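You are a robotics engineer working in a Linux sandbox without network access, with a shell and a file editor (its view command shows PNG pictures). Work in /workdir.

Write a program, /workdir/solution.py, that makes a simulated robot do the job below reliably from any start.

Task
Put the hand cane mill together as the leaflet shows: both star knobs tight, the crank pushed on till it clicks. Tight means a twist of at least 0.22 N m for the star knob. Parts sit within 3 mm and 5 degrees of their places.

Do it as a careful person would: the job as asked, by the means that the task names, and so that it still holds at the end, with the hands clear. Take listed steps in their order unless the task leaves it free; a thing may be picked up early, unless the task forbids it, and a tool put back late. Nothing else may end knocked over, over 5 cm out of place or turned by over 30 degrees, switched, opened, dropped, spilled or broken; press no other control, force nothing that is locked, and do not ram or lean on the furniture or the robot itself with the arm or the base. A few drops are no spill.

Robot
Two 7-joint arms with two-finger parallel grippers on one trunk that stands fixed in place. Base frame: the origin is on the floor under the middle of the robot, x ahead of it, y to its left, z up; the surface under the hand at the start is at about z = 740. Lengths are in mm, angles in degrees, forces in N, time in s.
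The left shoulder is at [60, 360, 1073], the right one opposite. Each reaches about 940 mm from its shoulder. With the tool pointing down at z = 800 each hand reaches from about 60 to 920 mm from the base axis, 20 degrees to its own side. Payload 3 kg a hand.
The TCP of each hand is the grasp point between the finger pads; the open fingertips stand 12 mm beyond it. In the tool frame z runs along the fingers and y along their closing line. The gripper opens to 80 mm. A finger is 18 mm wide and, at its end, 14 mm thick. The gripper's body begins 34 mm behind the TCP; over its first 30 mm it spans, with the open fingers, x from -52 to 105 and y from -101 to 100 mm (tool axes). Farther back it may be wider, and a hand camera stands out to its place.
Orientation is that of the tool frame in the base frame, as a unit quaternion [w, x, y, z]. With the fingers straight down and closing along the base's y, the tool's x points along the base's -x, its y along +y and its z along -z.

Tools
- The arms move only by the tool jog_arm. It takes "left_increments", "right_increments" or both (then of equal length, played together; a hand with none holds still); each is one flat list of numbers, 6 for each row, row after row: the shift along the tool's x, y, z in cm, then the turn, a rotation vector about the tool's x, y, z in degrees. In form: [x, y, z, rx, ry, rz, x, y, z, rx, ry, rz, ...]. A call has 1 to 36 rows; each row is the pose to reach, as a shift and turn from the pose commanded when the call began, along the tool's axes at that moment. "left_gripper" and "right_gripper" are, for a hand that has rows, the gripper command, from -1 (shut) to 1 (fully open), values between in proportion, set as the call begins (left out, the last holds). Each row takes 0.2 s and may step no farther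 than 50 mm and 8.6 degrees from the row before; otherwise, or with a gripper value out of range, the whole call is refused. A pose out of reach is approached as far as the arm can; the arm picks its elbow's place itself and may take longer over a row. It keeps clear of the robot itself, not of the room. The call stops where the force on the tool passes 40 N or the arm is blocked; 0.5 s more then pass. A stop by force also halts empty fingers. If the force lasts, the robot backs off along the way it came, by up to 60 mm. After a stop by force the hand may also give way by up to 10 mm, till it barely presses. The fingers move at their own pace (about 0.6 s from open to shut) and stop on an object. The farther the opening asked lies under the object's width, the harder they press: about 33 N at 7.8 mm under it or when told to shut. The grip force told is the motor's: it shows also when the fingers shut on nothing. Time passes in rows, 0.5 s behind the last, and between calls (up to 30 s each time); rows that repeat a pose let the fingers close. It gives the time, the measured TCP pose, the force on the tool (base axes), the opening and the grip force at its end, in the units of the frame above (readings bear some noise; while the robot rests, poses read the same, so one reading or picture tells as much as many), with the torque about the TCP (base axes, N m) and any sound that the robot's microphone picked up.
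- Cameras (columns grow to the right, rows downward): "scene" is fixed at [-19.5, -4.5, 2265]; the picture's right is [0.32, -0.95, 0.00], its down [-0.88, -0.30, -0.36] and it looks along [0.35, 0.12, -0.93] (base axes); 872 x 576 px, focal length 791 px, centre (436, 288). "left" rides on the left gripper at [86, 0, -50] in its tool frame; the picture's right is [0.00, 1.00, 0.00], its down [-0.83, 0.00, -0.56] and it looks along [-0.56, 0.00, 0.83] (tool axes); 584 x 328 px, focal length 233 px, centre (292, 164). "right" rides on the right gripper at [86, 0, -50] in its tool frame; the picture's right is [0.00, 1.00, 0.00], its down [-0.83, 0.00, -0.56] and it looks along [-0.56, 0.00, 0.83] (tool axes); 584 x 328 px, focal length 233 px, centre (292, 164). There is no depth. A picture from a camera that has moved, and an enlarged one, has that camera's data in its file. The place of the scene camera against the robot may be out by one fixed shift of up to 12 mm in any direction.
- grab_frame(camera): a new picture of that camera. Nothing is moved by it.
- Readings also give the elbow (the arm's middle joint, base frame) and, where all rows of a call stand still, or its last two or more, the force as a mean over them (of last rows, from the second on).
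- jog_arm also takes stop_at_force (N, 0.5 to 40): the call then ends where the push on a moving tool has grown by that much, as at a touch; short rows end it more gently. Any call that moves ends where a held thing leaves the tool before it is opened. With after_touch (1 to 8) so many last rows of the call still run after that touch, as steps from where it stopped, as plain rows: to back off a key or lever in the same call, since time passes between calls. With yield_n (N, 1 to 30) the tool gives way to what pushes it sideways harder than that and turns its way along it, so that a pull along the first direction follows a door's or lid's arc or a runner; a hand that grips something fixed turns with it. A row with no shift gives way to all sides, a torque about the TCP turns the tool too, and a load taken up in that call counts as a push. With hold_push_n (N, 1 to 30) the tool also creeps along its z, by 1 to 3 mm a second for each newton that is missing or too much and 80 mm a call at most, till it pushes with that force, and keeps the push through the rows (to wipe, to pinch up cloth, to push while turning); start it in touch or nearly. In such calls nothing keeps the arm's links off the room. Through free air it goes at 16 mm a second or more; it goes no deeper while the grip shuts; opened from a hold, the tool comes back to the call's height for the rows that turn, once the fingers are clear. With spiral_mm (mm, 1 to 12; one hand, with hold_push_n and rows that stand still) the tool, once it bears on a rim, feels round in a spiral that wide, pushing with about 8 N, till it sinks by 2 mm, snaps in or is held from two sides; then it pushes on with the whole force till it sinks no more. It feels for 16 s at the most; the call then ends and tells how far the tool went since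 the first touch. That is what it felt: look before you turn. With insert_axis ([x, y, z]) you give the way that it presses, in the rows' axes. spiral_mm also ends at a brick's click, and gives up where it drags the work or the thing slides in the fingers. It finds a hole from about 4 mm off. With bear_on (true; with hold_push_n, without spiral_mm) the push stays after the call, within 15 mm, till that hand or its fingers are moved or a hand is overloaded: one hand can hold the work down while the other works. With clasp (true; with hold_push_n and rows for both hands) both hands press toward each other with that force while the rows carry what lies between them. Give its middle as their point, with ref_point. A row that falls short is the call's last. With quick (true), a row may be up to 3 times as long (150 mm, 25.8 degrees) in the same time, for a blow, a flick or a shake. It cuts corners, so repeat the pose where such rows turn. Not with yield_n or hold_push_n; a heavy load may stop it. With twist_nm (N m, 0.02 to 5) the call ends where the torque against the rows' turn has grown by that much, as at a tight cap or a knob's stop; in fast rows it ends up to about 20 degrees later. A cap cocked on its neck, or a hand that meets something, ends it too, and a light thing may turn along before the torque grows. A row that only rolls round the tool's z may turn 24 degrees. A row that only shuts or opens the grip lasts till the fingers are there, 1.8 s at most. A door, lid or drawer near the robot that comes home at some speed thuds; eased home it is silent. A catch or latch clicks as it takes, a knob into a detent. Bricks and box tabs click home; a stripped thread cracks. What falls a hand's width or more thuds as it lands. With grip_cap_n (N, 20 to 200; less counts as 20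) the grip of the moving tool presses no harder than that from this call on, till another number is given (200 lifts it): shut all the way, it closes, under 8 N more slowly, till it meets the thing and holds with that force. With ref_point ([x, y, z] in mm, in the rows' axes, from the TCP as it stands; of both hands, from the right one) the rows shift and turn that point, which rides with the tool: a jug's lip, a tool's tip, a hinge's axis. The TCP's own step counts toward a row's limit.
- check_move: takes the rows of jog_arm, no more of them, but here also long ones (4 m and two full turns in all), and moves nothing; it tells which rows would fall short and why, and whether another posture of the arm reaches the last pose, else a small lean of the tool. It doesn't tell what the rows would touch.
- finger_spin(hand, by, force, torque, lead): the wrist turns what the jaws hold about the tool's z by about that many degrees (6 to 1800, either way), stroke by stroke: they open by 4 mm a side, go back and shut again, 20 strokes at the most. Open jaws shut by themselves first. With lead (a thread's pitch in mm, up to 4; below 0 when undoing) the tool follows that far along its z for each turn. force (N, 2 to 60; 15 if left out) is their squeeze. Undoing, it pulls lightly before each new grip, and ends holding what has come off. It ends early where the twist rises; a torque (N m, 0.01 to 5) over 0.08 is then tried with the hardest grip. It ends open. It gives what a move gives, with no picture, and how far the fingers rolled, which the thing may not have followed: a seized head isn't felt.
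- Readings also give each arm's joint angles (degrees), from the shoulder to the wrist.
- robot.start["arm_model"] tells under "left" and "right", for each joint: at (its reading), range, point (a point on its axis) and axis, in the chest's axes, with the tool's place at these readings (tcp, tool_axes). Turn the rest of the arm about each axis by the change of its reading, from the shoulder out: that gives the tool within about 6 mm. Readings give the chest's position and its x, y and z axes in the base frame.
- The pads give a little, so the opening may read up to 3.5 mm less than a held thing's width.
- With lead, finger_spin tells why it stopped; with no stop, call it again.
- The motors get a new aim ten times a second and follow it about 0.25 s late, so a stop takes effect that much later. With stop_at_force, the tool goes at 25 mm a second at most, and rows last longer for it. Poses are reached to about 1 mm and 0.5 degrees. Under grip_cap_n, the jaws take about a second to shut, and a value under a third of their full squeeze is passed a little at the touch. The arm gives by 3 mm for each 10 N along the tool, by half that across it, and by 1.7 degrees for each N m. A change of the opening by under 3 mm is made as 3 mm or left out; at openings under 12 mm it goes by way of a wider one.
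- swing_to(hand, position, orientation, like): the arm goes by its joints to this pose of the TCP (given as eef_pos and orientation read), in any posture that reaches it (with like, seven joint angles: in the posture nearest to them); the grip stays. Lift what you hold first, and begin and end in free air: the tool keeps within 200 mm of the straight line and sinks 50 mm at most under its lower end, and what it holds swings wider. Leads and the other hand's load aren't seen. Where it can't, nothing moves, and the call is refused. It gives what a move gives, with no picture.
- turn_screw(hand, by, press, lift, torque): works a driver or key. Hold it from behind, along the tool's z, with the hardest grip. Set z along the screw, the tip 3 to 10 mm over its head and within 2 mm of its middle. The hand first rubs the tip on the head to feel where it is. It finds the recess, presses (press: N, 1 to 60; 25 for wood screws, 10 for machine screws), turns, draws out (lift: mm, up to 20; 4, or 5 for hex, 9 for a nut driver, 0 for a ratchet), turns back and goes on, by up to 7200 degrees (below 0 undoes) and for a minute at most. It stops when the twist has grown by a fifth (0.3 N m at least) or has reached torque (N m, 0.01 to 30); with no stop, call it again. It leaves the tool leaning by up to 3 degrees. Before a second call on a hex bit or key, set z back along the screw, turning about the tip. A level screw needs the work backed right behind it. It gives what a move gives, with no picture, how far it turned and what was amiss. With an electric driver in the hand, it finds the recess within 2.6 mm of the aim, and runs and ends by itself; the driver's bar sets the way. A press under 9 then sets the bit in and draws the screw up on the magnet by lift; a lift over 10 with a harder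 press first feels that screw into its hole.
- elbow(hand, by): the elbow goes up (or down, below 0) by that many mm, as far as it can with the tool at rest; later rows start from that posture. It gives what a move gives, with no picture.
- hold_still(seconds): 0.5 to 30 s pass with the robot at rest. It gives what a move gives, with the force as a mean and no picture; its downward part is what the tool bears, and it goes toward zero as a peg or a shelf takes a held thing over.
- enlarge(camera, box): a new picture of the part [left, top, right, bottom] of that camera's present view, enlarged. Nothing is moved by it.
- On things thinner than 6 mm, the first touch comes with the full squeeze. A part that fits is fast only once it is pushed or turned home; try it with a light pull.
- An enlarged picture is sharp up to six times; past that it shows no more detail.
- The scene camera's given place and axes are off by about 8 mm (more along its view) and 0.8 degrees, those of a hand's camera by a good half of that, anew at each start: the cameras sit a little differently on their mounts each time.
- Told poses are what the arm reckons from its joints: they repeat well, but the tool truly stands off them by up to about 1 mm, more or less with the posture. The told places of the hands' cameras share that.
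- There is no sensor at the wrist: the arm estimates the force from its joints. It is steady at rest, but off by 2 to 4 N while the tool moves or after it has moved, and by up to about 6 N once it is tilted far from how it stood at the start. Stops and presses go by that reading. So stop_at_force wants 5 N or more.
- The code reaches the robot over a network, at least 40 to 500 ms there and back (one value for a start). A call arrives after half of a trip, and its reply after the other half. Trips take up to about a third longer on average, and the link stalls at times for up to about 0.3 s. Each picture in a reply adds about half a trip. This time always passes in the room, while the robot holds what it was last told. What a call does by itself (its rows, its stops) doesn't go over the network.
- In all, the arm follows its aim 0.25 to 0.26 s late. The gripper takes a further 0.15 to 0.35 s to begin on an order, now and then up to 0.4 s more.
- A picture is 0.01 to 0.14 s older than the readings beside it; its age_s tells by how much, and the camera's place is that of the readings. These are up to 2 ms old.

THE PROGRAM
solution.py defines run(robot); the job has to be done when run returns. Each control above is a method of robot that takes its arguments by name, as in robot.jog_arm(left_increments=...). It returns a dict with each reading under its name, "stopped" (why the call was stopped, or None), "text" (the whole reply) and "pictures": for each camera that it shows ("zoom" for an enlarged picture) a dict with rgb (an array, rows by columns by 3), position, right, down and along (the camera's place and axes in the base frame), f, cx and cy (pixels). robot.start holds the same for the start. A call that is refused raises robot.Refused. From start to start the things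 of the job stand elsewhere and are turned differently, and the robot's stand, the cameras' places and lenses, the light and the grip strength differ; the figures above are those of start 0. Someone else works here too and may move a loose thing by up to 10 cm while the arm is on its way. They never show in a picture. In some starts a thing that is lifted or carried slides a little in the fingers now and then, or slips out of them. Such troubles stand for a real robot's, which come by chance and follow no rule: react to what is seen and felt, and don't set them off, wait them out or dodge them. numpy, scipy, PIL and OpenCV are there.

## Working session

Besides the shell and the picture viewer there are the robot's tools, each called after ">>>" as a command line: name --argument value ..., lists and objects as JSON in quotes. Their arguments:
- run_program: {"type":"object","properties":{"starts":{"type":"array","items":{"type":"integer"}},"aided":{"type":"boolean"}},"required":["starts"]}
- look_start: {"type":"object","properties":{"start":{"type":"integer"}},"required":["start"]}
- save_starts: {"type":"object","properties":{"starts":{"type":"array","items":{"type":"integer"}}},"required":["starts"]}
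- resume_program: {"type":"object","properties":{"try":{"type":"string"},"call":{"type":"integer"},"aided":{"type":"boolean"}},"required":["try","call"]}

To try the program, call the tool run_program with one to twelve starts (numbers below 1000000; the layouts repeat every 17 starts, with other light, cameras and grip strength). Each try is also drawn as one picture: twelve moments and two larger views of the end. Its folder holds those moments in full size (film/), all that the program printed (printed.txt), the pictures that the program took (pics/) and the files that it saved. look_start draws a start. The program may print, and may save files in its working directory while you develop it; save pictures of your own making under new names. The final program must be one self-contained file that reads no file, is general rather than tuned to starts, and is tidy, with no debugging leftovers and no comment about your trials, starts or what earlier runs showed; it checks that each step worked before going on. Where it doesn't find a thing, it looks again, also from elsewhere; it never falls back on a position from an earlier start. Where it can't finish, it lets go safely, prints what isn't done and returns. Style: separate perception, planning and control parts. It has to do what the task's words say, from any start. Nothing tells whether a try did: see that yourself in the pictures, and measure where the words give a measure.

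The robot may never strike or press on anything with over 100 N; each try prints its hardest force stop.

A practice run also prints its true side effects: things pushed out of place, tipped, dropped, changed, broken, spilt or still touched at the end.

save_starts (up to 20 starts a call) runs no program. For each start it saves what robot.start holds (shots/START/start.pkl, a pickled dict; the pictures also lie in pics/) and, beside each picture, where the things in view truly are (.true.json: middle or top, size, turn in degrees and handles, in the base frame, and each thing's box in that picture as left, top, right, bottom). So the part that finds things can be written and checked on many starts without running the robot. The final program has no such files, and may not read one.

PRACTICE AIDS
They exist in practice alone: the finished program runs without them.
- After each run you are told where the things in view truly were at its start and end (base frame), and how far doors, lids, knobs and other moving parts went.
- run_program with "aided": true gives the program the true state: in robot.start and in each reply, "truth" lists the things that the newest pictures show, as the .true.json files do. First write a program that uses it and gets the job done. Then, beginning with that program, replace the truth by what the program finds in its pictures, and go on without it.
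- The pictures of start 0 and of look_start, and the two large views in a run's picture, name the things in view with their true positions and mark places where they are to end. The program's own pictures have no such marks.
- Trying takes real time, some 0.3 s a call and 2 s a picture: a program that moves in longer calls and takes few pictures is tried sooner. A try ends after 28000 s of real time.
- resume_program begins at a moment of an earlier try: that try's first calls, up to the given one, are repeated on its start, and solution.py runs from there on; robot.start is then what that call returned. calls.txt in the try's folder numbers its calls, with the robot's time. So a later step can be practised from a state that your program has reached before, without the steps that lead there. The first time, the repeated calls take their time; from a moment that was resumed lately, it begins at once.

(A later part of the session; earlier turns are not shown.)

```bash
cd /workdir && cat src/20_view.py src/30_search.py
```

```text
# =============================================================================
# Perception
# =============================================================================


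def sample(image, pixels):
    pixels = np.asarray(pixels, np.float32)
    return cv2.remap(image, pixels[..., 0], pixels[..., 1], cv2.INTER_LINEAR)


def ramp(values, low, high):
    return np.clip((values - low) / (high - low), 0, 1)


def edge_strength(steep, askew=0.0):
    """From 0 for the grain of a picture to 1 for a strong edge that runs the expected way."""
    return steep ** 4 / (steep ** 4 + (2.5 * askew) ** 4 + 2.5 ** 4) * np.sqrt(steep / (steep + 6))


def thinned(indices, most):
    return indices[np.linspace(0, len(indices) - 1, min(most, len(indices))).astype(int)]


# Each tint from a pixel's redness, yellowness and darkness.
TINTS = {
    "green": lambda r, y, d: ramp(-r, 0.12, 0.28) * ramp(y, -0.1, 0.05),
    "red": lambda r, y, d: ramp(r - 1.5 * y, 0.25, 0.45),
    "yellow": lambda r, y, d: ramp(y - 2 * r, 0.2, 0.45) * ramp(r, 0.08, 0.18),
    "brass": lambda r, y, d: ramp(r, 0.1, 0.2) * ramp(y, 0.2, 0.35) * ramp(y - r, 0, 0.15),
    "wood": lambda r, y, d: ramp(r, 0.12, 0.22) * ramp(y, 0.12, 0.22) * ramp(abs(y - r), 0.35, 0.15),
    "black": lambda r, y, d: ramp(d, 0.3, 0.55) * ramp(abs(r) + abs(y), 0.5, 0.3),
}
BEARINGS = 8


def in_sight(eye, points, shape, pose, others):
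    """Which points of a shape neither that shape nor the others hide from an eye."""
    seen = np.ones(len(points), bool)
    blockers = [(blocker, place, 0.7) for blocker, place in others if place is not pose]
    for blocker, place, margin in [(shape, pose, 0.01), *blockers]:
        offset = apply(place, blocker.middle) - eye
        near = seen & (np.linalg.norm(np.cross(unit(points - eye), offset), axis=1) < blocker.radius + 1)
        if near.any():
            back = inverse(place)
            seen[near] = ~blocker.hides(apply(back, points[near]), apply(back, eye), margin)
    return seen


def share_in_sight(eye, thing, others):
    """How much of what an eye could see of a thing the others leave free."""
    places, normals, _ = thing.kind.shape.skin
    points = apply(thing.pose, (places + 0.2 * normals)[thinned(np.arange(len(places)), 150)])
    return in_sight(eye, points, *thing.solid, others).sum() / (in_sight(eye, points, *thing.solid, ()).sum() + 1)


class View:
    """A picture with the pose and the clarity of its camera, and the shapes known to stand in its way."""

    def __init__(self, picture, correction=shift(), clarity=1.0, blockers=()):
        self.rgb = np.asarray(picture["rgb"])
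        self.told = pose_from_axes(picture["position"], [picture[k] for k in ("right", "down", "along")])
        self.pose = self.told @ correction
        self.focal = picture["f"]
        self.centre = np.array([picture["cx"], picture["cy"]]) - 0.5
        self.size = np.array(self.rgb.shape[1::-1])
        self.clarity = clarity
        self.blockers = list(blockers)

    @property
    def eye(self):
        return self.pose[:3, 3]

    def project(self, points):
        local = apply(inverse(self.pose), points)
        return local[..., :2] / np.maximum(local[..., 2:], 1.0) * self.focal + self.centre

    def shows(self, pixels, border=3):
        return ((pixels > border) & (pixels < self.size - 1 - border)).all(axis=-1)

    def on_level(self, pixels, height):
        """The points at a given height that these pixels show."""
        flat = (np.asarray(pixels, float) - self.centre) / self.focal
        rays = flat @ self.pose[:3, :2].T + self.pose[:3, 2]
        return self.eye + rays * (height - self.eye[2]) / np.minimum(rays[..., 2:], -1e-3)

    def scale(self, points):
        """Pixels to the millimetre at these points."""
        return self.focal / np.maximum((points - self.eye) @ self.pose[:3, 2], 1.0)

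    @cached_property
    def slopes(self):
        """Slopes of brightness and of two colour contrasts along x and y, in units of the grain."""
        root = np.sqrt(self.rgb.astype(np.float32) + 4)
        mix = np.float32([[0.3, 0.5, 0.2], [0.8, -0.8, 0], [0.35, 0.35, -0.7]])
        channels = cv2.GaussianBlur(root @ mix.T / root.mean(), (0, 0), 0.9)
        across, down = (cv2.Scharr(channels, -1, *order, scale=1 / 32) for order in ((1, 0), (0, 1)))
        grain = np.percentile(np.hypot(across, down)[::3, ::3], 40, axis=(0, 1))
        grain = np.hypot(grain, 0.0015).astype(np.float32)
        return across / grain, down / grain

    @cached_property
    def hues(self):
        rgb = cv2.GaussianBlur(self.rgb.astype(np.float32), (0, 0), 1.0)
        red, green, blue = cv2.split(np.log(rgb + np.median(rgb[::4, ::4]) / 18 + 0.5))
        coarse = cv2.resize(green, None, fx=1 / 16, fy=1 / 16, interpolation=cv2.INTER_AREA)
        around = np.maximum(median_filter(coarse, 9), np.median(coarse) - 0.15)
        return red - green, green - blue, cv2.resize(around, tuple(self.size)) - green

    def tinted(self, tint):
        return TINTS[tint](*self.hues)

    @cached_property
    def bearings(self):
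        """For each direction, a picture of the edges that run that way, from 0 to 255."""
        across, down = self.slopes
        xx, yy, xy = (cv2.blur(np.einsum("ijk,ijk->ij", a, b), (3, 3))
                      for a, b in ((across, across), (down, down), (across, down)))
        clear = np.hypot(xx - yy, 2 * xy) + 1e-6
        strength = 255 * edge_strength(np.sqrt(clear)) / clear ** 2
        angles = np.arange(BEARINGS, dtype=np.float32) * np.float32(2 * np.pi / BEARINGS)
        return [(strength * np.maximum((xx - yy) * np.cos(a) + 2 * xy * np.sin(a), 0) ** 2).astype(np.uint8) for a in angles]

    def silhouette(self, solids, tint=...):
        """The pixels that these shapes cover, or only those that show a given tint."""
        mask = np.zeros(self.size[::-1], np.uint8)
        pieces = [(apply(pose, piece.corners), piece.tint) for shape, pose in solids for piece in shape.pieces]
        for corners, own in sorted(pieces, key=lambda piece: -np.linalg.norm(piece[0].mean(0) - self.eye)):
            if ((corners - self.eye) @ self.pose[:3, 2]).min() > 5:
                hull = cv2.convexHull(np.round(self.project(corners) * 8).astype(np.int32))
                cv2.fillConvexPoly(mask, hull, int(tint in (..., own)), shift=3)
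        return mask

    @cached_property
    def hidden(self):
        return self.silhouette(self.blockers)

    def unhidden(self, points, shape, pose, others):
        """Which points of a shape are in the picture with nothing known in front of them."""
        return self.shows(self.project(points)) & in_sight(self.eye, points, shape, pose, [*self.blockers, *others])

    def outline(self, shape, pose, others=(), most=1500):
        """The visible edge points of a shape: places, pixels and unit normals in the picture."""
        place, along, first, second = shape.edges
        sight = apply(inverse(pose), self.eye) - place
        front, back = (first * sight).sum(1) > 0, (second * sight).sum(1) > 0
        drawn = np.flatnonzero((front != back) | (front & ((first * second).sum(1) < 0.6)))
        drawn = thinned(drawn[self.shows(self.project(apply(pose, place[drawn])))], most)
        lifted = place[drawn] + 0.2 * unit(first[drawn] + second[drawn])
        drawn = drawn[self.unhidden(apply(pose, lifted), shape, pose, others)]
        points = apply(pose, place[drawn])
        pixels = self.project(points)
        tangents = self.project(points + along[drawn] @ pose[:3, :3].T) - pixels
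        broadside = np.linalg.norm(tangents, axis=1) > 0.25 * self.scale(points)
        return points[broadside], pixels[broadside], unit(tangents[broadside])[:, ::-1] * [1, -1]

    def face(self, shape, pose, tint, others=(), most=40):
        """Visible points of a shape's skin that have a tint."""
        places, normals, tints = shape.skin
        facing = (normals * unit(apply(inverse(pose), self.eye) - places)).sum(1) > 0.3
        chosen = thinned(np.flatnonzero(facing & (tints == tint)), most)
        points = apply(pose, places[chosen] + 0.2 * normals[chosen])
        return points[self.unhidden(points, shape, pose, others)]


class EdgeMatch:
    """The edges of a picture that lie near the visible edges of a shape."""

    def __init__(self, view, shape, pose, reach, others=()):
        self.view = view
        self.points, pixels, normals = view.outline(shape, pose, others)
        self.scale = view.scale(self.points)
        flat = (pixels - view.centre) / view.focal
        self.pull = np.c_[normals, -(normals * flat).sum(1)] @ view.pose[:3, :3].T
        self.gaps = self.strengths = np.zeros((len(pixels), 1))
        if len(pixels):
            self._find_peaks(pixels, normals, int(np.clip(reach * self.scale.max(), 3, 60)) + 2)

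    def _find_peaks(self, pixels, normals, span):
        steps = np.arange(-span, span + 1)
        lines = pixels[:, None] + steps[:, None] * normals[:, None]
        tangents = (normals[:, ::-1] * [1, -1])[:, None]
        across, down = (sum(sample(slope, lines + k * tangents) for k in (-2, 0, 2)) / 3 for slope in self.view.slopes)
        nx, ny = normals.astype(np.float32).T[:, :, None, None]
        steep = np.linalg.norm(across * nx + down * ny, axis=2)
        askew = np.linalg.norm(across * ny - down * nx, axis=2)[:, 1:-1]
        before, here, after = steep[:, :-2], steep[:, 1:-1], steep[:, 2:]
        strength = edge_strength(here, askew) * ((here >= before) & (here > after))
        gaps = steps[1:-1] + np.clip((after - before) / (2 * np.maximum(2 * here - before - after, 1e-6)), -1, 1)
        best = np.argsort(-strength, axis=1)[:, :6]
        self.strengths = np.take_along_axis(strength, best, 1)
        self.gaps = np.take_along_axis(gaps, best, 1) / self.scale[:, None]

    def levers(self, pose):
        """How far each edge point moves across its edge for a small screw in the axes of a pose."""
        pull = self.pull @ pose[:3, :3]
        return np.c_[pull, np.radians(np.cross(apply(inverse(pose), self.points), pull))]

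    def vote(self, moved, spread):
        """The gap that each point has to close and the weight of that, after it has moved so far."""
        spread = np.hypot(spread, 0.5 / self.scale)
        odds = self.strengths * np.exp(-0.5 * ((self.gaps - moved[:, None]) / spread[:, None]) ** 2)
        total = odds.sum(1)
        return (odds * self.gaps).sum(1) / (total + 1e-9), total / (total + 0.25) / spread ** 2 / (6 + len(total) / 25)

    def agreement(self):
        """For each point, how well an edge of the picture lies on it, from 0 to 1."""
        spread = np.hypot(0.4, 0.7 / self.scale)[:, None]
        return (self.strengths * np.exp(-0.5 * (self.gaps / spread) ** 2)).max(1) / self.view.clarity


def settle(matches, levers, offset, slack, reach):
    """The step of some parameters that lays the edges on the pictures', held back by their slack."""
    step = np.zeros(len(slack))
    for spread in np.geomspace(max(reach / 2, 0.25), max(reach / 6, 0.2), 8):
        stiffness, force = np.diag(slack ** -2.0), -offset / slack ** 2
        for match, lever in zip(matches, levers):
            gap, weight = match.vote(lever @ step, spread)
            stiffness += lever.T @ (lever * weight[:, None])
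            force += lever.T @ (gap * weight)
        step = np.linalg.solve(stiffness, force)
    return step


def narrowing(reach):
    return [reach / 2 ** k for k in range(5) if reach / 2 ** k > 0.9] + [0.6]


def fit(views, shape, guess, slack, reach, others=(), axes=None):
    """The pose near a guess at which a shape's edges lie on those of the views.

    The slack tells how far the guess may be out along and about its own axes, or the ones given."""
    first = axes = guess if axes is None else axes
    within = inverse(axes) @ guess
    for now in narrowing(reach):
        matches = [EdgeMatch(view, shape, axes @ within, now, others) for view in views]
        levers = [match.levers(axes) for match in matches]
        axes = axes @ screw(settle(matches, levers, unscrew(inverse(first) @ axes), np.array(slack, float), now))
    return axes @ within


FAIR_MATCH, SHARP_MATCH = 0.22, 0.6
FIXED = 0.001
WITHIN_REACH = Shape([box((150, 950), 850, 2000)])


def grown(mask, pixels):
    side = 2 * int(round(pixels)) + 1
    return cv2.dilate(mask, np.ones((side, side), np.uint8))


def tint_score(view, kind, pose, others=()):
    """The share of a thing's picture that has its tint, less the share of its surroundings that has."""
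    free = view.silhouette([*view.blockers, *others]) == 0
    whole, inside = (view.silhouette([(kind.shape, pose)], tint) for tint in (..., kind.tint))
    margin = min(2 + 4 * view.scale(pose[:3, 3]), 20)
    tinted = view.tinted(kind.tint)
    columns, rows = np.round(view.project(view.face(kind.shape, pose, kind.tint, others, 150))).astype(int).T
    inner, outer = tinted[rows, columns], tinted[free & (grown(inside, margin) > grown(whole, 1))]
    return (inner.sum() + 2) / (len(inner) + 3) - outer.sum() / (len(outer) + 0.1 * inside.sum() + 5)


def rated(views, kind, pose, others=()):
    """A thing at a pose, rated by how well the views agree with it."""
    agreement = np.concatenate([EdgeMatch(view, kind.shape, pose, 1, others).agreement() for view in views])
    score = agreement.sum() / (len(agreement) + 5)
    if kind.tint:
        score *= ramp(np.mean([tint_score(view, kind, pose, others) for view in views]), -0.3, 0.9)
    return Thing(kind, pose, score, len(agreement) * score ** 1.7)


def plain_stretch(view, frame):
    """The pixels of bare table top: the plain grey stretch on which the frame stands."""
    redness, yellowness, _ = view.hues
    rough = (cv2.blur(np.max(view.bearings, axis=0), (3, 3)) > 70) | (abs(redness) > 0.18) | (abs(yellowness) > 0.35)
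    _, labels = cv2.connectedComponents(1 - grown(np.uint8(rough), 3), connectivity=4)
    beside = labels[(grown(view.silhouette([frame.solid]), 30) > 0) & (labels > 0)]
    return np.uint8(labels == np.bincount(beside).argmax())


def hull_pixels(mask):
    return cv2.convexHull(cv2.findNonZero(np.uint8(mask)))[:, 0]


def table_top(view, plain):
    rim = view.on_level(hull_pixels(plain), TABLE)
    return Shape([Piece(np.vstack([rim - (0, 0, 1000), rim + (0, 0, 1000)]))])


def strangers(view, plain, known):
    """The room that unknown things on the table may take up."""
    rest = cv2.fillConvexPoly(np.zeros_like(plain), hull_pixels(plain), 1)
    rest[(grown(plain, 3) > 0) | (grown(view.silhouette([*view.blockers, *known]), 8) > 0)] = 0
    count, labels = cv2.connectedComponents(cv2.morphologyEx(rest, cv2.MORPH_OPEN, np.ones((19, 19), np.uint8)))
    outlines = [hull_pixels(labels == label) for label in range(1, count)]
    return [(Shape([Piece(np.vstack([view.on_level(outline, TABLE + z) for z in (0, 120)]))], 6.0), np.eye(4))
            for outline in outlines]


def blobs(views, kind, others, table, heights, most):
    """Points where the views have a patch of a kind's size and tint, or of edges, that the others don't explain."""
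    radius = kind.patch[1]
    step = max(radius / 6, 3)
    ground = np.stack(np.meshgrid(np.arange(150, 1250, step), np.arange(-900, 1000, step), TABLE, indexing="ij"), -1)[:, :, 0]
    signs = []
    for view in views:
        sign = view.tinted(kind.tint) if kind.tint else np.max(view.bearings, axis=0) / np.float32(100)
        sign = sign * (grown(view.silhouette([*view.blockers, *others]), 3) == 0)
        signs.append(cv2.GaussianBlur(sign, (0, 0), np.clip(view.scale(ground).min() * step / 2, 0.5, 4)))
    layers = []
    for height in heights:
        flat = np.mean([sample(sign, view.project(ground + (0, 0, height))) for sign, view in zip(signs, views)], axis=0)
        layers.append(cv2.GaussianBlur(flat, (0, 0), 0.6 * radius / step) - cv2.GaussianBlur(flat, (0, 0), 1.5 * radius / step))
    contrast = np.max(layers, axis=0)
    ground[..., 2] += np.take(heights, np.argmax(layers, axis=0))
    peaks = (contrast == grown(contrast, radius / step / 1.5)) & (contrast > 0.04)
    spots = ground[peaks][np.argsort(-contrast[peaks])]
    return spots[(table.clearance(spots) < -12) & (WITHIN_REACH.clearance(spots) < 0)][:most]


def sweep(view, kind, poses, radius, step, others=(), most=3):
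    """The likeliest few of some poses, each tried at all level shifts within a radius."""
    across = np.arange(-(radius // step), radius // step + 1) * step
    shifts = np.array([(x, y, 0) for x in across for y in across if np.hypot(x, y) <= radius])
    blur = np.clip(step * view.scale(poses[0][:3, 3]), 1, 16)
    bearings = np.array([cv2.GaussianBlur(grown(edges, blur / 2), (0, 0), blur / 2) for edges in view.bearings])
    tinted = view.tinted(kind.tint) if kind.tint else None

    def cells(points):
        pixels = np.clip(np.round(view.project(points + shifts[:, None])).astype(int), 0, view.size - 1)
        return pixels[..., 1], pixels[..., 0]

    tried = []
    for pose in poses:
        points, _, normals = view.outline(kind.shape, pose, others, 160)
        bearing = np.round(np.arctan2(normals[:, 1], normals[:, 0]) / np.pi * BEARINGS).astype(int) % BEARINGS
        scores = bearings[(bearing, *cells(points))].sum(1) / 255 / (len(points) + 5)
        if kind.tint:
            face = view.face(kind.shape, pose, kind.tint, others)
            scores += 0.4 * tinted[cells(face)].sum(1) / (len(face) + 1)
        tried += [(scores[k], shift(*shifts[k]) @ pose) for k in np.argsort(-scores)[:3]]
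    chosen = []
    for _, pose in sorted(tried, key=lambda entry: -entry[0]):
        if len(chosen) < most and all(displacement(kind.shape, pose, other) > 2.5 * step for other in chosen):
            chosen.append(pose)
    return chosen


def displacement(shape, first, second):
    """How far the corner that moves most goes between two poses."""
    return np.linalg.norm(apply(first, shape.corners) - apply(second, shape.corners), axis=1).max()


def standing_slack(level, angle=10):
    return [level, level, FIXED, FIXED, FIXED, angle]


def best(things):
    return max(things, key=lambda thing: thing.evidence)


def search(views, kind, guess, radius, span=360, others=(), free=False):
    """The best match for a thing within a radius of a guess and a span of turns about the vertical.
    Unless it is free, it keeps the height and the tilt of the guess."""
    spot, span = apply(guess, kind.patch[0]), min(span, kind.span(guess))
    step = max(kind.shape.radius / 18, 1.5 / views[-1].scale(spot), 1.5)
    farthest = np.linalg.norm((apply(guess, kind.shape.corners) - spot)[:, :2], axis=1).max()
    count = int(np.radians(span) * farthest / step / 3)
    poses = [shift(*spot) @ turn(z=k * span / (2 * count + 1)) @ shift(*-spot) @ guess for k in range(-count, count + 1)]
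    slack, reach = ([8, 8, 8, 15, 15, 15], 4 * step) if free else (standing_slack(3 * step, min(span, 10)), 2 * step)
    fitted = [fit(views, kind.shape, pose, slack, reach, others, shift(*apply(pose, kind.shape.middle)))
              for pose in sweep(views[-1], kind, poses, radius, step, others)]
    return best(rated(views, kind, pose, others) for pose in fitted)


def recognise(views, kind, spot, lies, others):
    """Matches for a thing that lies over the table in each of some ways, where the last view shows a spot."""
    for lie in lies:
        middle = apply(lie, kind.patch[0])
        guess = shift(*views[-1].on_level(views[-1].project(spot), TABLE + middle[2]) - middle) @ lie
        yield search(views, kind, guess, 6 + 0.4 * kind.patch[1], others=others)


def recognise_askew(views, kind, spot, others):
    """Matches for a thing at a spot that may lie on or against something, from views of several sides."""
    for tilt in (*kind.rests, *map(tipped, BALL)):
        guess = shift(*spot - apply(tilt, kind.patch[0])) @ tilt
        yield search(views, kind, guess, 6 + 0.3 * kind.patch[1], others=others, free=True)


def reconsider(views, seen, kinds, others):
    """A match, unless the views clearly favour one of its likes at the same place or itself turned round."""
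    middle = seen.kind.shape.middle
    turned = [seen.pose @ shift(*middle) @ turn(*half_turn) @ shift(*-middle) for half_turn in 180 * np.eye(3)]
    rival = best([rated(views, kind, seen.pose, others) for kind in kinds]
                 + [rated(views, seen.kind, pose, others) for pose in turned])
    return rival if rival.evidence > 1.08 * seen.evidence else seen


def survey(overview, close_up, wanted, known, table, tumbled=False):
    """Finds things of the wanted kinds, which may look alike, each at a spot of its own."""
    others = [thing.solid for thing in known]
    kinds = list(dict.fromkeys(wanted))
    height = apply(kinds[0].lies[0], kinds[0].patch[0])[2]
    rows = []
    for spot in blobs([overview], kinds[0], others, table, [height], len(wanted) + 10):
        view = close_up(overview, spot, 2 * max(kind.shape.radius for kind in kinds))
        found = {kind: best(recognise([view], kind, spot, kind.lies if tumbled else kind.lies[:1], others)) for kind in kinds}
        row = [replace(found[kind]) for kind in wanted]
        if best(row).convinces and all(np.linalg.norm(row[0].spot - earlier[0].spot) > 22 for earlier in rows):
            rows.append(row)
        if sum(best(row).score > 1.3 * kinds[0].chance for row in rows) >= len(wanted):
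            break
    if not rows:
        return []
    pairs = linear_sum_assignment([[np.log1p(thing.evidence) for thing in row] for row in rows], maximize=True)
    return [rows[i][j] for i, j in zip(*pairs)]
```

```bash
cd /workdir && cat src/35_scene.py src/40_steps.py
```

```text
def calibrate(views, frame):
    """A hand camera's error on its mount and the frame's pose, from views of the frame and the fingers."""
    correction, guess = np.eye(4), frame
    slack = np.array([4, 4, 10, 0.5, 0.5, 0.5, 10, 10, 0.5, 0.03, 0.03, 3])
    for reach in (14, 12, 9, 7, 5, 4, 3, 2, 1.5, 1, 0.6):
        matches, levers = [], []
        for view in views:
            view.pose = view.told @ correction
            matches.append(EdgeMatch(view, FRAME.shape, frame, reach))
            levers.append(np.c_[-matches[-1].levers(view.pose), matches[-1].levers(frame)])
            if reach < 3:
                matches.append(EdgeMatch(view, *view.blockers[0], reach))
                levers.append(np.pad(-matches[-1].levers(view.pose), ((0, 0), (0, 6))))
        step = settle(matches, levers, np.r_[unscrew(correction), unscrew(inverse(guess) @ frame)], slack, reach)
        correction, frame = correction @ screw(step[:6]), frame @ screw(step[6:])
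    for view in views:
        view.pose = view.told @ correction
    return correction, frame


@lru_cache(maxsize=20)
def squeezed_buffer(opening):
    squeeze = np.diag([1, min((opening + 0.8) / 22, 1), 1, 1])
    return replace(BUFFER, shape=Shape([piece.moved(squeeze) for piece in BUFFER.shape.pieces], 1.0))


def held_pose(views, thing, tool, opening, others):
    """Where a thing is in the fingers: as it was, unless it is clearly seen to have slid or turned."""
    kind = squeezed_buffer(opening) if thing.kind is BUFFER else thing.kind
    sag = 3 if kind is PAN else 0.4
    roll = FIXED if kind.period == ROUND else 0.4
    firm, slid = [0.4, 0.3, 0.4, sag, 0.7, roll], [4, 0.3, 4, sag, 6, 7 * roll]
    clearly, found = 0.03 if kind is COVER else 0.08, []
    for slack, reach, doubt in ((firm, 3, 0), (slid, 2, clearly), (slid, 6, clearly), (slid, 12, clearly + 0.04)):
        pose = fit(views, kind.shape, thing.pose, slack, reach, others, tool)
        found.append((rated(views, kind, pose, others), doubt))
    return max(found, key=lambda entry: entry[0].score - entry[1])[0]


class Camera:
    def __init__(self, robot, name):
        self.robot = robot
        self.name = name
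        self.correction = np.eye(4)
        self.clarity = 1.0

    def view(self, blockers=()):
        return View(self.robot.grab_frame(camera=self.name)["pictures"][self.name], self.correction, self.clarity, blockers)

    def close_up(self, view, spot, radius):
        """An enlarged view round a spot of the present view, or that view itself if little would be gained."""
        zoom = min(view.size[1] / (2 * radius * view.scale(spot)), 4)
        if zoom < 1.4:
            return view
        half = view.size / zoom / 2
        middle = np.clip(view.project(spot), half, view.size - half)
        reply = self.robot.enlarge(camera=self.name, box=[int(edge) for edge in (*middle - half, *middle + half)])
        return View(reply["pictures"]["zoom"], self.correction, self.clarity, view.blockers)


# Kinds that look alike go together. The ones that are easiest to tell come first.
FAMILIES = [(COVER,), (BRIDGE,), (LEAFLET,), (BUFFER,), (KNOB,), (LONG_ROLLER, SHORT_ROLLER), (RACK,),
            (PINNED_BLOCK, LOW_BLOCK, TALL_BLOCK), (CRANK,), (SIEVE,), (PAN,)]
SUPPORTS = (FRAME, PAN, SIEVE, SHORT_ROLLER, LONG_ROLLER, BRIDGE, RACK, STAND)
HARD_TO_TELL = (SHORT_ROLLER, COVER)


def in_place(pose, places):
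    return any(np.less(apart(pose, place), (3, 5)).all() for place in places)


def family_of(kind):
    return next(family for family in FAMILIES if kind in family)


class Scene:
    """What is known to stand where on the table, and which sightings have turned out to be mirages."""

    def __init__(self, robot):
        self.camera = Camera(robot, "scene")
        self.frame = None
        self.table = WITHIN_REACH
        self.things = []
        self.strangers = []
        self.mirages = []
        self.last_seen = {}

    def solids(self, without=None):
        return [thing.solid for thing in self.things if thing is not without]

    def loose(self, kind):
        return [thing for thing in self.things if thing.loose and thing.kind is kind]

    def fitted(self, kind):
        return next(thing for thing in self.things if not thing.loose and thing.kind is kind)

    def missing(self, family):
        return [kind for kind in family for _ in range(kind.count - sum(thing.kind is kind for thing in self.things))]

    def likes(self, kind):
        """The kinds that may be taken for one, as far as any of them are still to be fitted."""
        return [like for like in family_of(kind) if self.loose(like) or self.missing([like])]

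    def forget(self, thing):
        self.things = [other for other in self.things if other is not thing]
        if not thing.doubtful:
            self.last_seen[thing.kind] = thing.spot

    def note(self, thing):
        """Adds a thing seen from close by. If it is one too many, the others of its kind have to be found anew."""
        if not self.missing([thing.kind]):
            for other in self.loose(thing.kind):
                self.forget(other)
        self.things.append(thing)

    # With the scene camera

    def find_frame(self, overview):
        for frame in survey(overview, self.camera.close_up, [FRAME], [], WITHIN_REACH):
            self.frame = replace(frame, loose=False)
            self.things = [self.frame]
            self.table = table_top(overview, plain_stretch(overview, frame))

    def find_missing(self, overview, tumbled):
        for family in FAMILIES:
            if self.missing(family):
                known = self.things + [mirage for mirage in self.mirages if mirage.kind in family]
                found = survey(overview, self.camera.close_up, self.missing(family), known, self.table, tumbled)
                self.things += [replace(thing, doubtful=tumbled or thing.kind in HARD_TO_TELL) for thing in found]
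        if self.missing([STAND]):
            self.things += [Thing(STAND, bridge.pose @ shift(z=-BRIDGE.level)) for bridge in self.loose(BRIDGE)]
        for thing in self.things:
            thing.loose &= thing.kind not in (LEAFLET, RACK, STAND)

    def take_stock(self, arms):
        overview = self.camera.view(arms)
        self.find_frame(overview)
        if self.frame is not None:
            self.find_missing(overview, tumbled=False)
            self.strangers = strangers(overview, plain_stretch(overview, self.frame), self.solids())

    def align(self, frame_pose):
        """Takes out the scene camera's error, given where a hand camera sees the frame."""
        error = frame_pose @ inverse(self.frame.pose)
        view = self.camera.view()
        self.camera.correction = inverse(view.told) @ error @ view.pose
        self.strangers = [(shape, error @ pose) for shape, pose in self.strangers]
        for thing in self.things:
            thing.pose = error @ thing.pose

    def is_gone(self, overview, thing):
        shape, others = thing.kind.shape, self.solids(thing)
        if share_in_sight(overview.eye, thing, overview.blockers + others) < 0.8:
            return False
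        pose = fit([overview], shape, thing.pose, standing_slack(3), 3, others, shift(*thing.middle))
        if rated([overview], thing.kind, pose, others).score > FAIR_MATCH:
            return False
        view = self.camera.close_up(overview, thing.middle, 2 * shape.radius)
        return search([view], thing.kind, thing.pose, 10, 20, others).score < FAIR_MATCH

    def refresh(self, arms):
        """Forgets the loose things that are seen to be gone, and looks for all that are missing."""
        overview = self.camera.view(arms)
        for thing in self.things:
            if thing.loose and self.is_gone(overview, thing):
                self.forget(thing)
        self.find_missing(overview, tumbled=True)

    # With the views of a hand camera

    def inspect(self, views, thing):
        """Measures a loose thing from close by, which also shows whether it was taken for its like."""
        others = self.solids(thing)
        seen = best(search(views, thing.kind, thing.pose, radius, span, others) for radius, span in ((0, 4), (10, 20)))
        return reconsider(views, seen, self.likes(thing.kind), others)

    def touch_up(self, views, thing):
        """Corrects a loose thing's pose if the views happen to show it clearly."""
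        if views[-1].shows(views[-1].project(thing.middle), 20):
            seen = search(views, thing.kind, thing.pose, 9, 6, self.solids(thing))
            if seen.score > 1.2 * thing.kind.chance:
                thing.pose = seen.pose

    def remeasure(self, views, thing):
        """A fixed thing's pose as the arm reckons it in its present posture."""
        others = self.solids(thing)
        pose = fit(views, thing.kind.shape, thing.pose, [0.5, 0.5, 0.3, 0.03, 0.03, 0.1], 2, others)
        return pose if rated(views, thing.kind, pose, others).score > FAIR_MATCH else thing.pose

    def confirm(self, views, thing, poses):
        """Whether the views show a thing in one of some poses; if so, that pose is noted."""
        others = self.solids(thing)
        guess = best(rated(views, thing.kind, pose, others) for pose in poses).pose
        pose = fit(views, thing.kind.shape, guess, [1.5, 1.5, 0.2, 0.2, 0.2, 2], 3, others, shift(*guess[:3, 3]))
        thing.score = rated(views, thing.kind, pose, others).score
        seen = thing.score > FAIR_MATCH and in_place(pose, poses)
        if seen:
            thing.pose = pose
        return seen

    def leads(self, views, kind):
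        """The likeliest spots for a missing thing, which may lie on another."""
        others = [thing.solid for thing in self.things
                  if thing.kind not in SUPPORTS or kind.tint in (None, thing.kind.tint)]
        return blobs(views, kind, others, self.table, np.arange(8, 200, 6), 3)

    def identify(self, views, kind, spot, guesses):
        """Works out how a missing thing of a kind, or its like, lies at a spot. Tells whether one is there."""
        others, kinds = self.solids(), self.likes(kind)

        def likeliest(*groups):
            above = [thing for thing in itertools.chain(*groups) if thing.kind.shape.bottom(thing.pose) > TABLE - 4]
            return best([Thing(kind, shift(*spot)), *above])

        seen = likeliest(*(recognise(views, like, spot, like.lies, others) for like in kinds))
        askew = likeliest([search(views, seen.kind, seen.pose, 0, 0, others, free=True)],
                          (search(views, kind, guess, 5, 60, others, free=True) for guess in guesses))
        if max(seen.score, askew.score) < 1.4 * kind.chance:
            askew = likeliest([askew], recognise_askew(views, kind, spot, others))
        seen = reconsider(views, askew if askew.score > seen.score + 0.07 else seen, kinds, others)
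        if seen.convinces:
            self.note(seen)
        else:
            self.mirages.append(Thing(kind, guesses[0]))
        return seen.convinces


# =============================================================================
# Planning
# =============================================================================


class Setback(Exception):
    """Something did not go as planned; the step may be tried again."""


class Mislaid(Setback):
    """A part is not where it was taken to be."""

    def __init__(self, thing, how):
        super().__init__(f"the {thing.kind.name} {how}")
        self.thing = thing


@dataclass(frozen=True, eq=False)
class Seat:
    """A part's place in the axes of its base, the offsets from it at which the hand stops to look
    on the way in, and how far the part may slide home by itself where the hand can't follow."""
    kind: Kind
    pose: np.ndarray
    stations: tuple
    slide: float = 0.0
    base: Kind = FRAME

    def entries(self, scene):
        """The poses in which the part can be put in."""
        pose = scene.fitted(self.base).pose @ self.pose
        return [pose, pose @ DOWN] if self.kind is CRANK else self.kind.twins(pose)

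    def homes(self, scene):
        """The poses in which the part may end: a knob stops at any angle, and the crank swings down."""
        pose = scene.fitted(self.base).pose @ self.pose
        if self.kind is CRANK:
            return [pose @ turn(y=90 + angle) for angle in sorted(range(-30, 31, 2), key=abs)]
        if self.kind.period < 180:
            return [pose @ turn(z=angle) for angle in range(0, int(self.kind.period), 4)]
        return [pose]


def lowered(kind, pose, heights, base=FRAME):
    return Seat(kind, pose, tuple((0, 0, height - pose[2, 3]) for height in heights), base=base)


def in_slots(kind, level, entry, slide):
    """On its way down a slot, a part uses the play to keep off the ends of the rollers."""
    return [Seat(kind, shift(0, side * UPRIGHT, level) @ turn(z=90),
                 ((0, 0, ABOVE_ALL - level), (0, 0, entry - level), (0, 0.6 * side * (kind is not BUFFER), -1)), slide)
            for side in SIDES]


def tucking(home, side):
    """The poses by which the cover goes into its pocket: a back corner dips in first, and its foot
    is kept against the rim while it is stood up. Each stage is a shift and a turn of that corner."""
    corner = shift(-16, 36 * side)
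    stages = [(3, -2.2, 13, -3, -9), (3, -2.2, 2.7, -3, -9), (-2.5, 2.5, 2.7, -3, -9), (-3, 2.2, 2.7, 0, -9),
              (-4, 1, 2.7, 0, -4.5), (-5, 0, 2, 0, 0), (0, 0, -1, 0, 0)]
    return [home @ corner @ screw([x, y * side, z, roll * side, pitch, 0]) @ inverse(corner) for x, y, z, roll, pitch in stages]


LOWER_AXIS, UPPER_AXIS = 72.0, 121.0
ABOVE_ALL = STUD_TOP + 22
THREAD_TOP = 172.6
LEAFLET_STEPS = [
    [lowered(PAN, shift(z=PLATE) @ turn(z=90), (ABOVE_ALL, 24, PLATE - 1))],
    [lowered(SIEVE, shift(z=PAN_LEDGE), (ABOVE_ALL, 30, PAN_LEDGE - 1), base=PAN)],
    in_slots(LOW_BLOCK, LOWER_AXIS - 18, POST_TOP + 4, 80),
    [lowered(SHORT_ROLLER, shift(z=LOWER_AXIS), (ABOVE_ALL + 20, LOWER_AXIS + 28, LOWER_AXIS - 1))],
    in_slots(TALL_BLOCK, LOWER_AXIS, POST_TOP + 4, 30),
    [lowered(LONG_ROLLER, shift(z=UPPER_AXIS), (ABOVE_ALL + 20, UPPER_AXIS + 28, UPPER_AXIS - 1))],
    in_slots(PINNED_BLOCK, UPPER_AXIS, POST_TOP + 4, 22),
    in_slots(BUFFER, UPPER_AXIS + 18, UPPER_AXIS + 35, 6),
    [lowered(BRIDGE, shift(z=POST_TOP) @ turn(z=90), (ABOVE_ALL, STUD_TOP + 4, POST_TOP - 1))],
    [lowered(KNOB, shift(side * STUD, side * UPRIGHT, POST_TOP + 10), (ABOVE_ALL, STUD_TOP + 4, THREAD_TOP - 1.5))
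     for side in SIDES],
    [Seat(COVER, shift(0, POCKET, PLATE) @ turn(z=-90), ((0, 8, 200), (0, 8, 40), (0, 0, 16)))],
    [Seat(CRANK, shift(0, 21 - LONG_SHAFT, UPPER_AXIS), ((0, -48, 0), (0, -26, 0), (0, -11, 0)))],
]


@dataclass(frozen=True, eq=False)
class Grip:
    """The tool's pose in a part's axes, the width between the pads, and by how much that may turn out otherwise."""
    pose: np.ndarray
    width: float
    play: float = 0.0


def from_above(width, point, headings, offsets=(0,)):
    return [Grip(shift(*point) @ turn(z=angle) @ DOWN @ shift(x=offset), width) for angle in headings for offset in offsets]


def about_pads(pads, angle, tilt):
    """The tool's pose with the middle of its pads at a point, at some heading and tilt about the closing line."""
    return shift(*pads) @ turn(z=angle) @ DOWN @ turn(y=tilt) @ shift(z=-5)


def all_round(width, points, headings, play=0.0):
    """Grips from every side about a closing line."""
    return [Grip(about_pads(point, angle, tilt), width, play)
            for point, angle, tilt in itertools.product(points, headings, range(-180, 180, 6))]


def block_moving_grips(height):
    deep, shallow = (6.8, height - 6.8), (height - 0.5,)
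    return (all_round(25, itertools.product([0], (-9, 0, 9), deep), [90])
            + all_round(38, itertools.product((-10, 10), [0], deep), [0], 1)
            + all_round(25, itertools.product([0], (-15, 15), shallow), [90], 3)
            + all_round(38, itertools.product((-15, -6, 6, 15), [0], shallow), [0], 3))


def roller_moving_grips():
    return all_round(43.6, [(0, 12, 0)], [90, -90]) + all_round(43.6, [(0, -14, 0), (0, 34, 0)], [90, -90], 8)


def rough_grips(thing):
    """Grips at any heading over a small part's middle; the part may turn as the fingers shut."""
    corners = apply(thing.pose, thing.kind.shape.corners)
    pads = (*thing.middle[:2], corners[:, 2].max() - 6.5)
    tools = [about_pads(pads, angle, tilt) for angle in range(0, 360, 15) for tilt in range(-45, 46, 15)]
    grips = [Grip(inverse(thing.pose) @ tool, 2 * abs((corners - pads) @ tool[:3, 1]).max(), ROUGH) for tool in tools]
    return [grip for grip in grips if grip.width < 72]


ROUGH = 30.0

# The grips with which a part can be put into its seat.
FITTING_GRIPS = {
    PAN: from_above(2.5, (0, 53.75, 26.5), [0, 180]),
    SIEVE: from_above(4.8, (0, 0, 17.5), [0], (4.3, 2, 6.6)),
    LOW_BLOCK: from_above(25, (0, 0, 20.8), [90], (-10, 10)),
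    TALL_BLOCK: from_above(25, (0, 0, 50), [90], (-10, 10)),
    PINNED_BLOCK: from_above(25, (0, 0, 20.8), [90], (-8, 8)),
    SHORT_ROLLER: from_above(43.6, (0, 4, 3), [-90]),
    LONG_ROLLER: from_above(43.6, (0, 4, 3), [-90]),
    BUFFER: from_above(22, (0, 0, 18), [0]),
    BRIDGE: from_above(58, (0, 0, 13.5), [0]),
    KNOB: from_above(32.5, (0, 0, 24), [90]),
    COVER: from_above(72, (-7, 0, 145), [0]),
    CRANK: [Grip(side @ shift(0, -7, 8) @ turn(x=21) @ turn(z=-90) @ DOWN, 24) for side in (turn(), DOWN)],
}

# Further grips, with which a part can be moved to a better place on the table.
MOVING_GRIPS = {
    PAN: all_round(2.5, [(0, 53.75, 22)], [0, 180]) + all_round(2.5, [(41.75, 0, 15)], [90, -90]),
    SIEVE: all_round(4.8, [(0, 0, 14)], [0]) + all_round(76.4, itertools.product([0], (-40, -20, 20, 40), [1.4]), [90]),
    LOW_BLOCK: block_moving_grips(17.8),
    TALL_BLOCK: block_moving_grips(49),
    PINNED_BLOCK: block_moving_grips(17.8) + all_round(8, [(0, 0, 27)], range(0, 180, 30), 4),
    SHORT_ROLLER: roller_moving_grips(),
    LONG_ROLLER: roller_moving_grips(),
    BUFFER: all_round(22, [(0, 0, 11)], [0]),
    BRIDGE: all_round(58, [(0, 0, 10.5)], [0]) + all_round(58, itertools.product((-45, -22, 22, 45), [0], [10.5]), [0], 8),
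    KNOB: all_round(32.5, [(0, 0, 20)], [90]) + all_round(36, [(0, 0, 17), (0, 0, 21)], [0], 3),
    COVER: (all_round(72, itertools.product([0], [0], (133, 10, 72)), [0, 180])
            + all_round(32, itertools.product([0], (-30, 30), (133, 10, 72)), [90, -90], 2)
            + all_round(2, itertools.product([9], (-35, 35), (110, 25, 72)), [0, 180], 6)),
    CRANK: all_round(7, [(55, -20, 0)], [0, 180]) + all_round(22.8, [(88.7, -42, 0)], [90, -90], 3),
}
```

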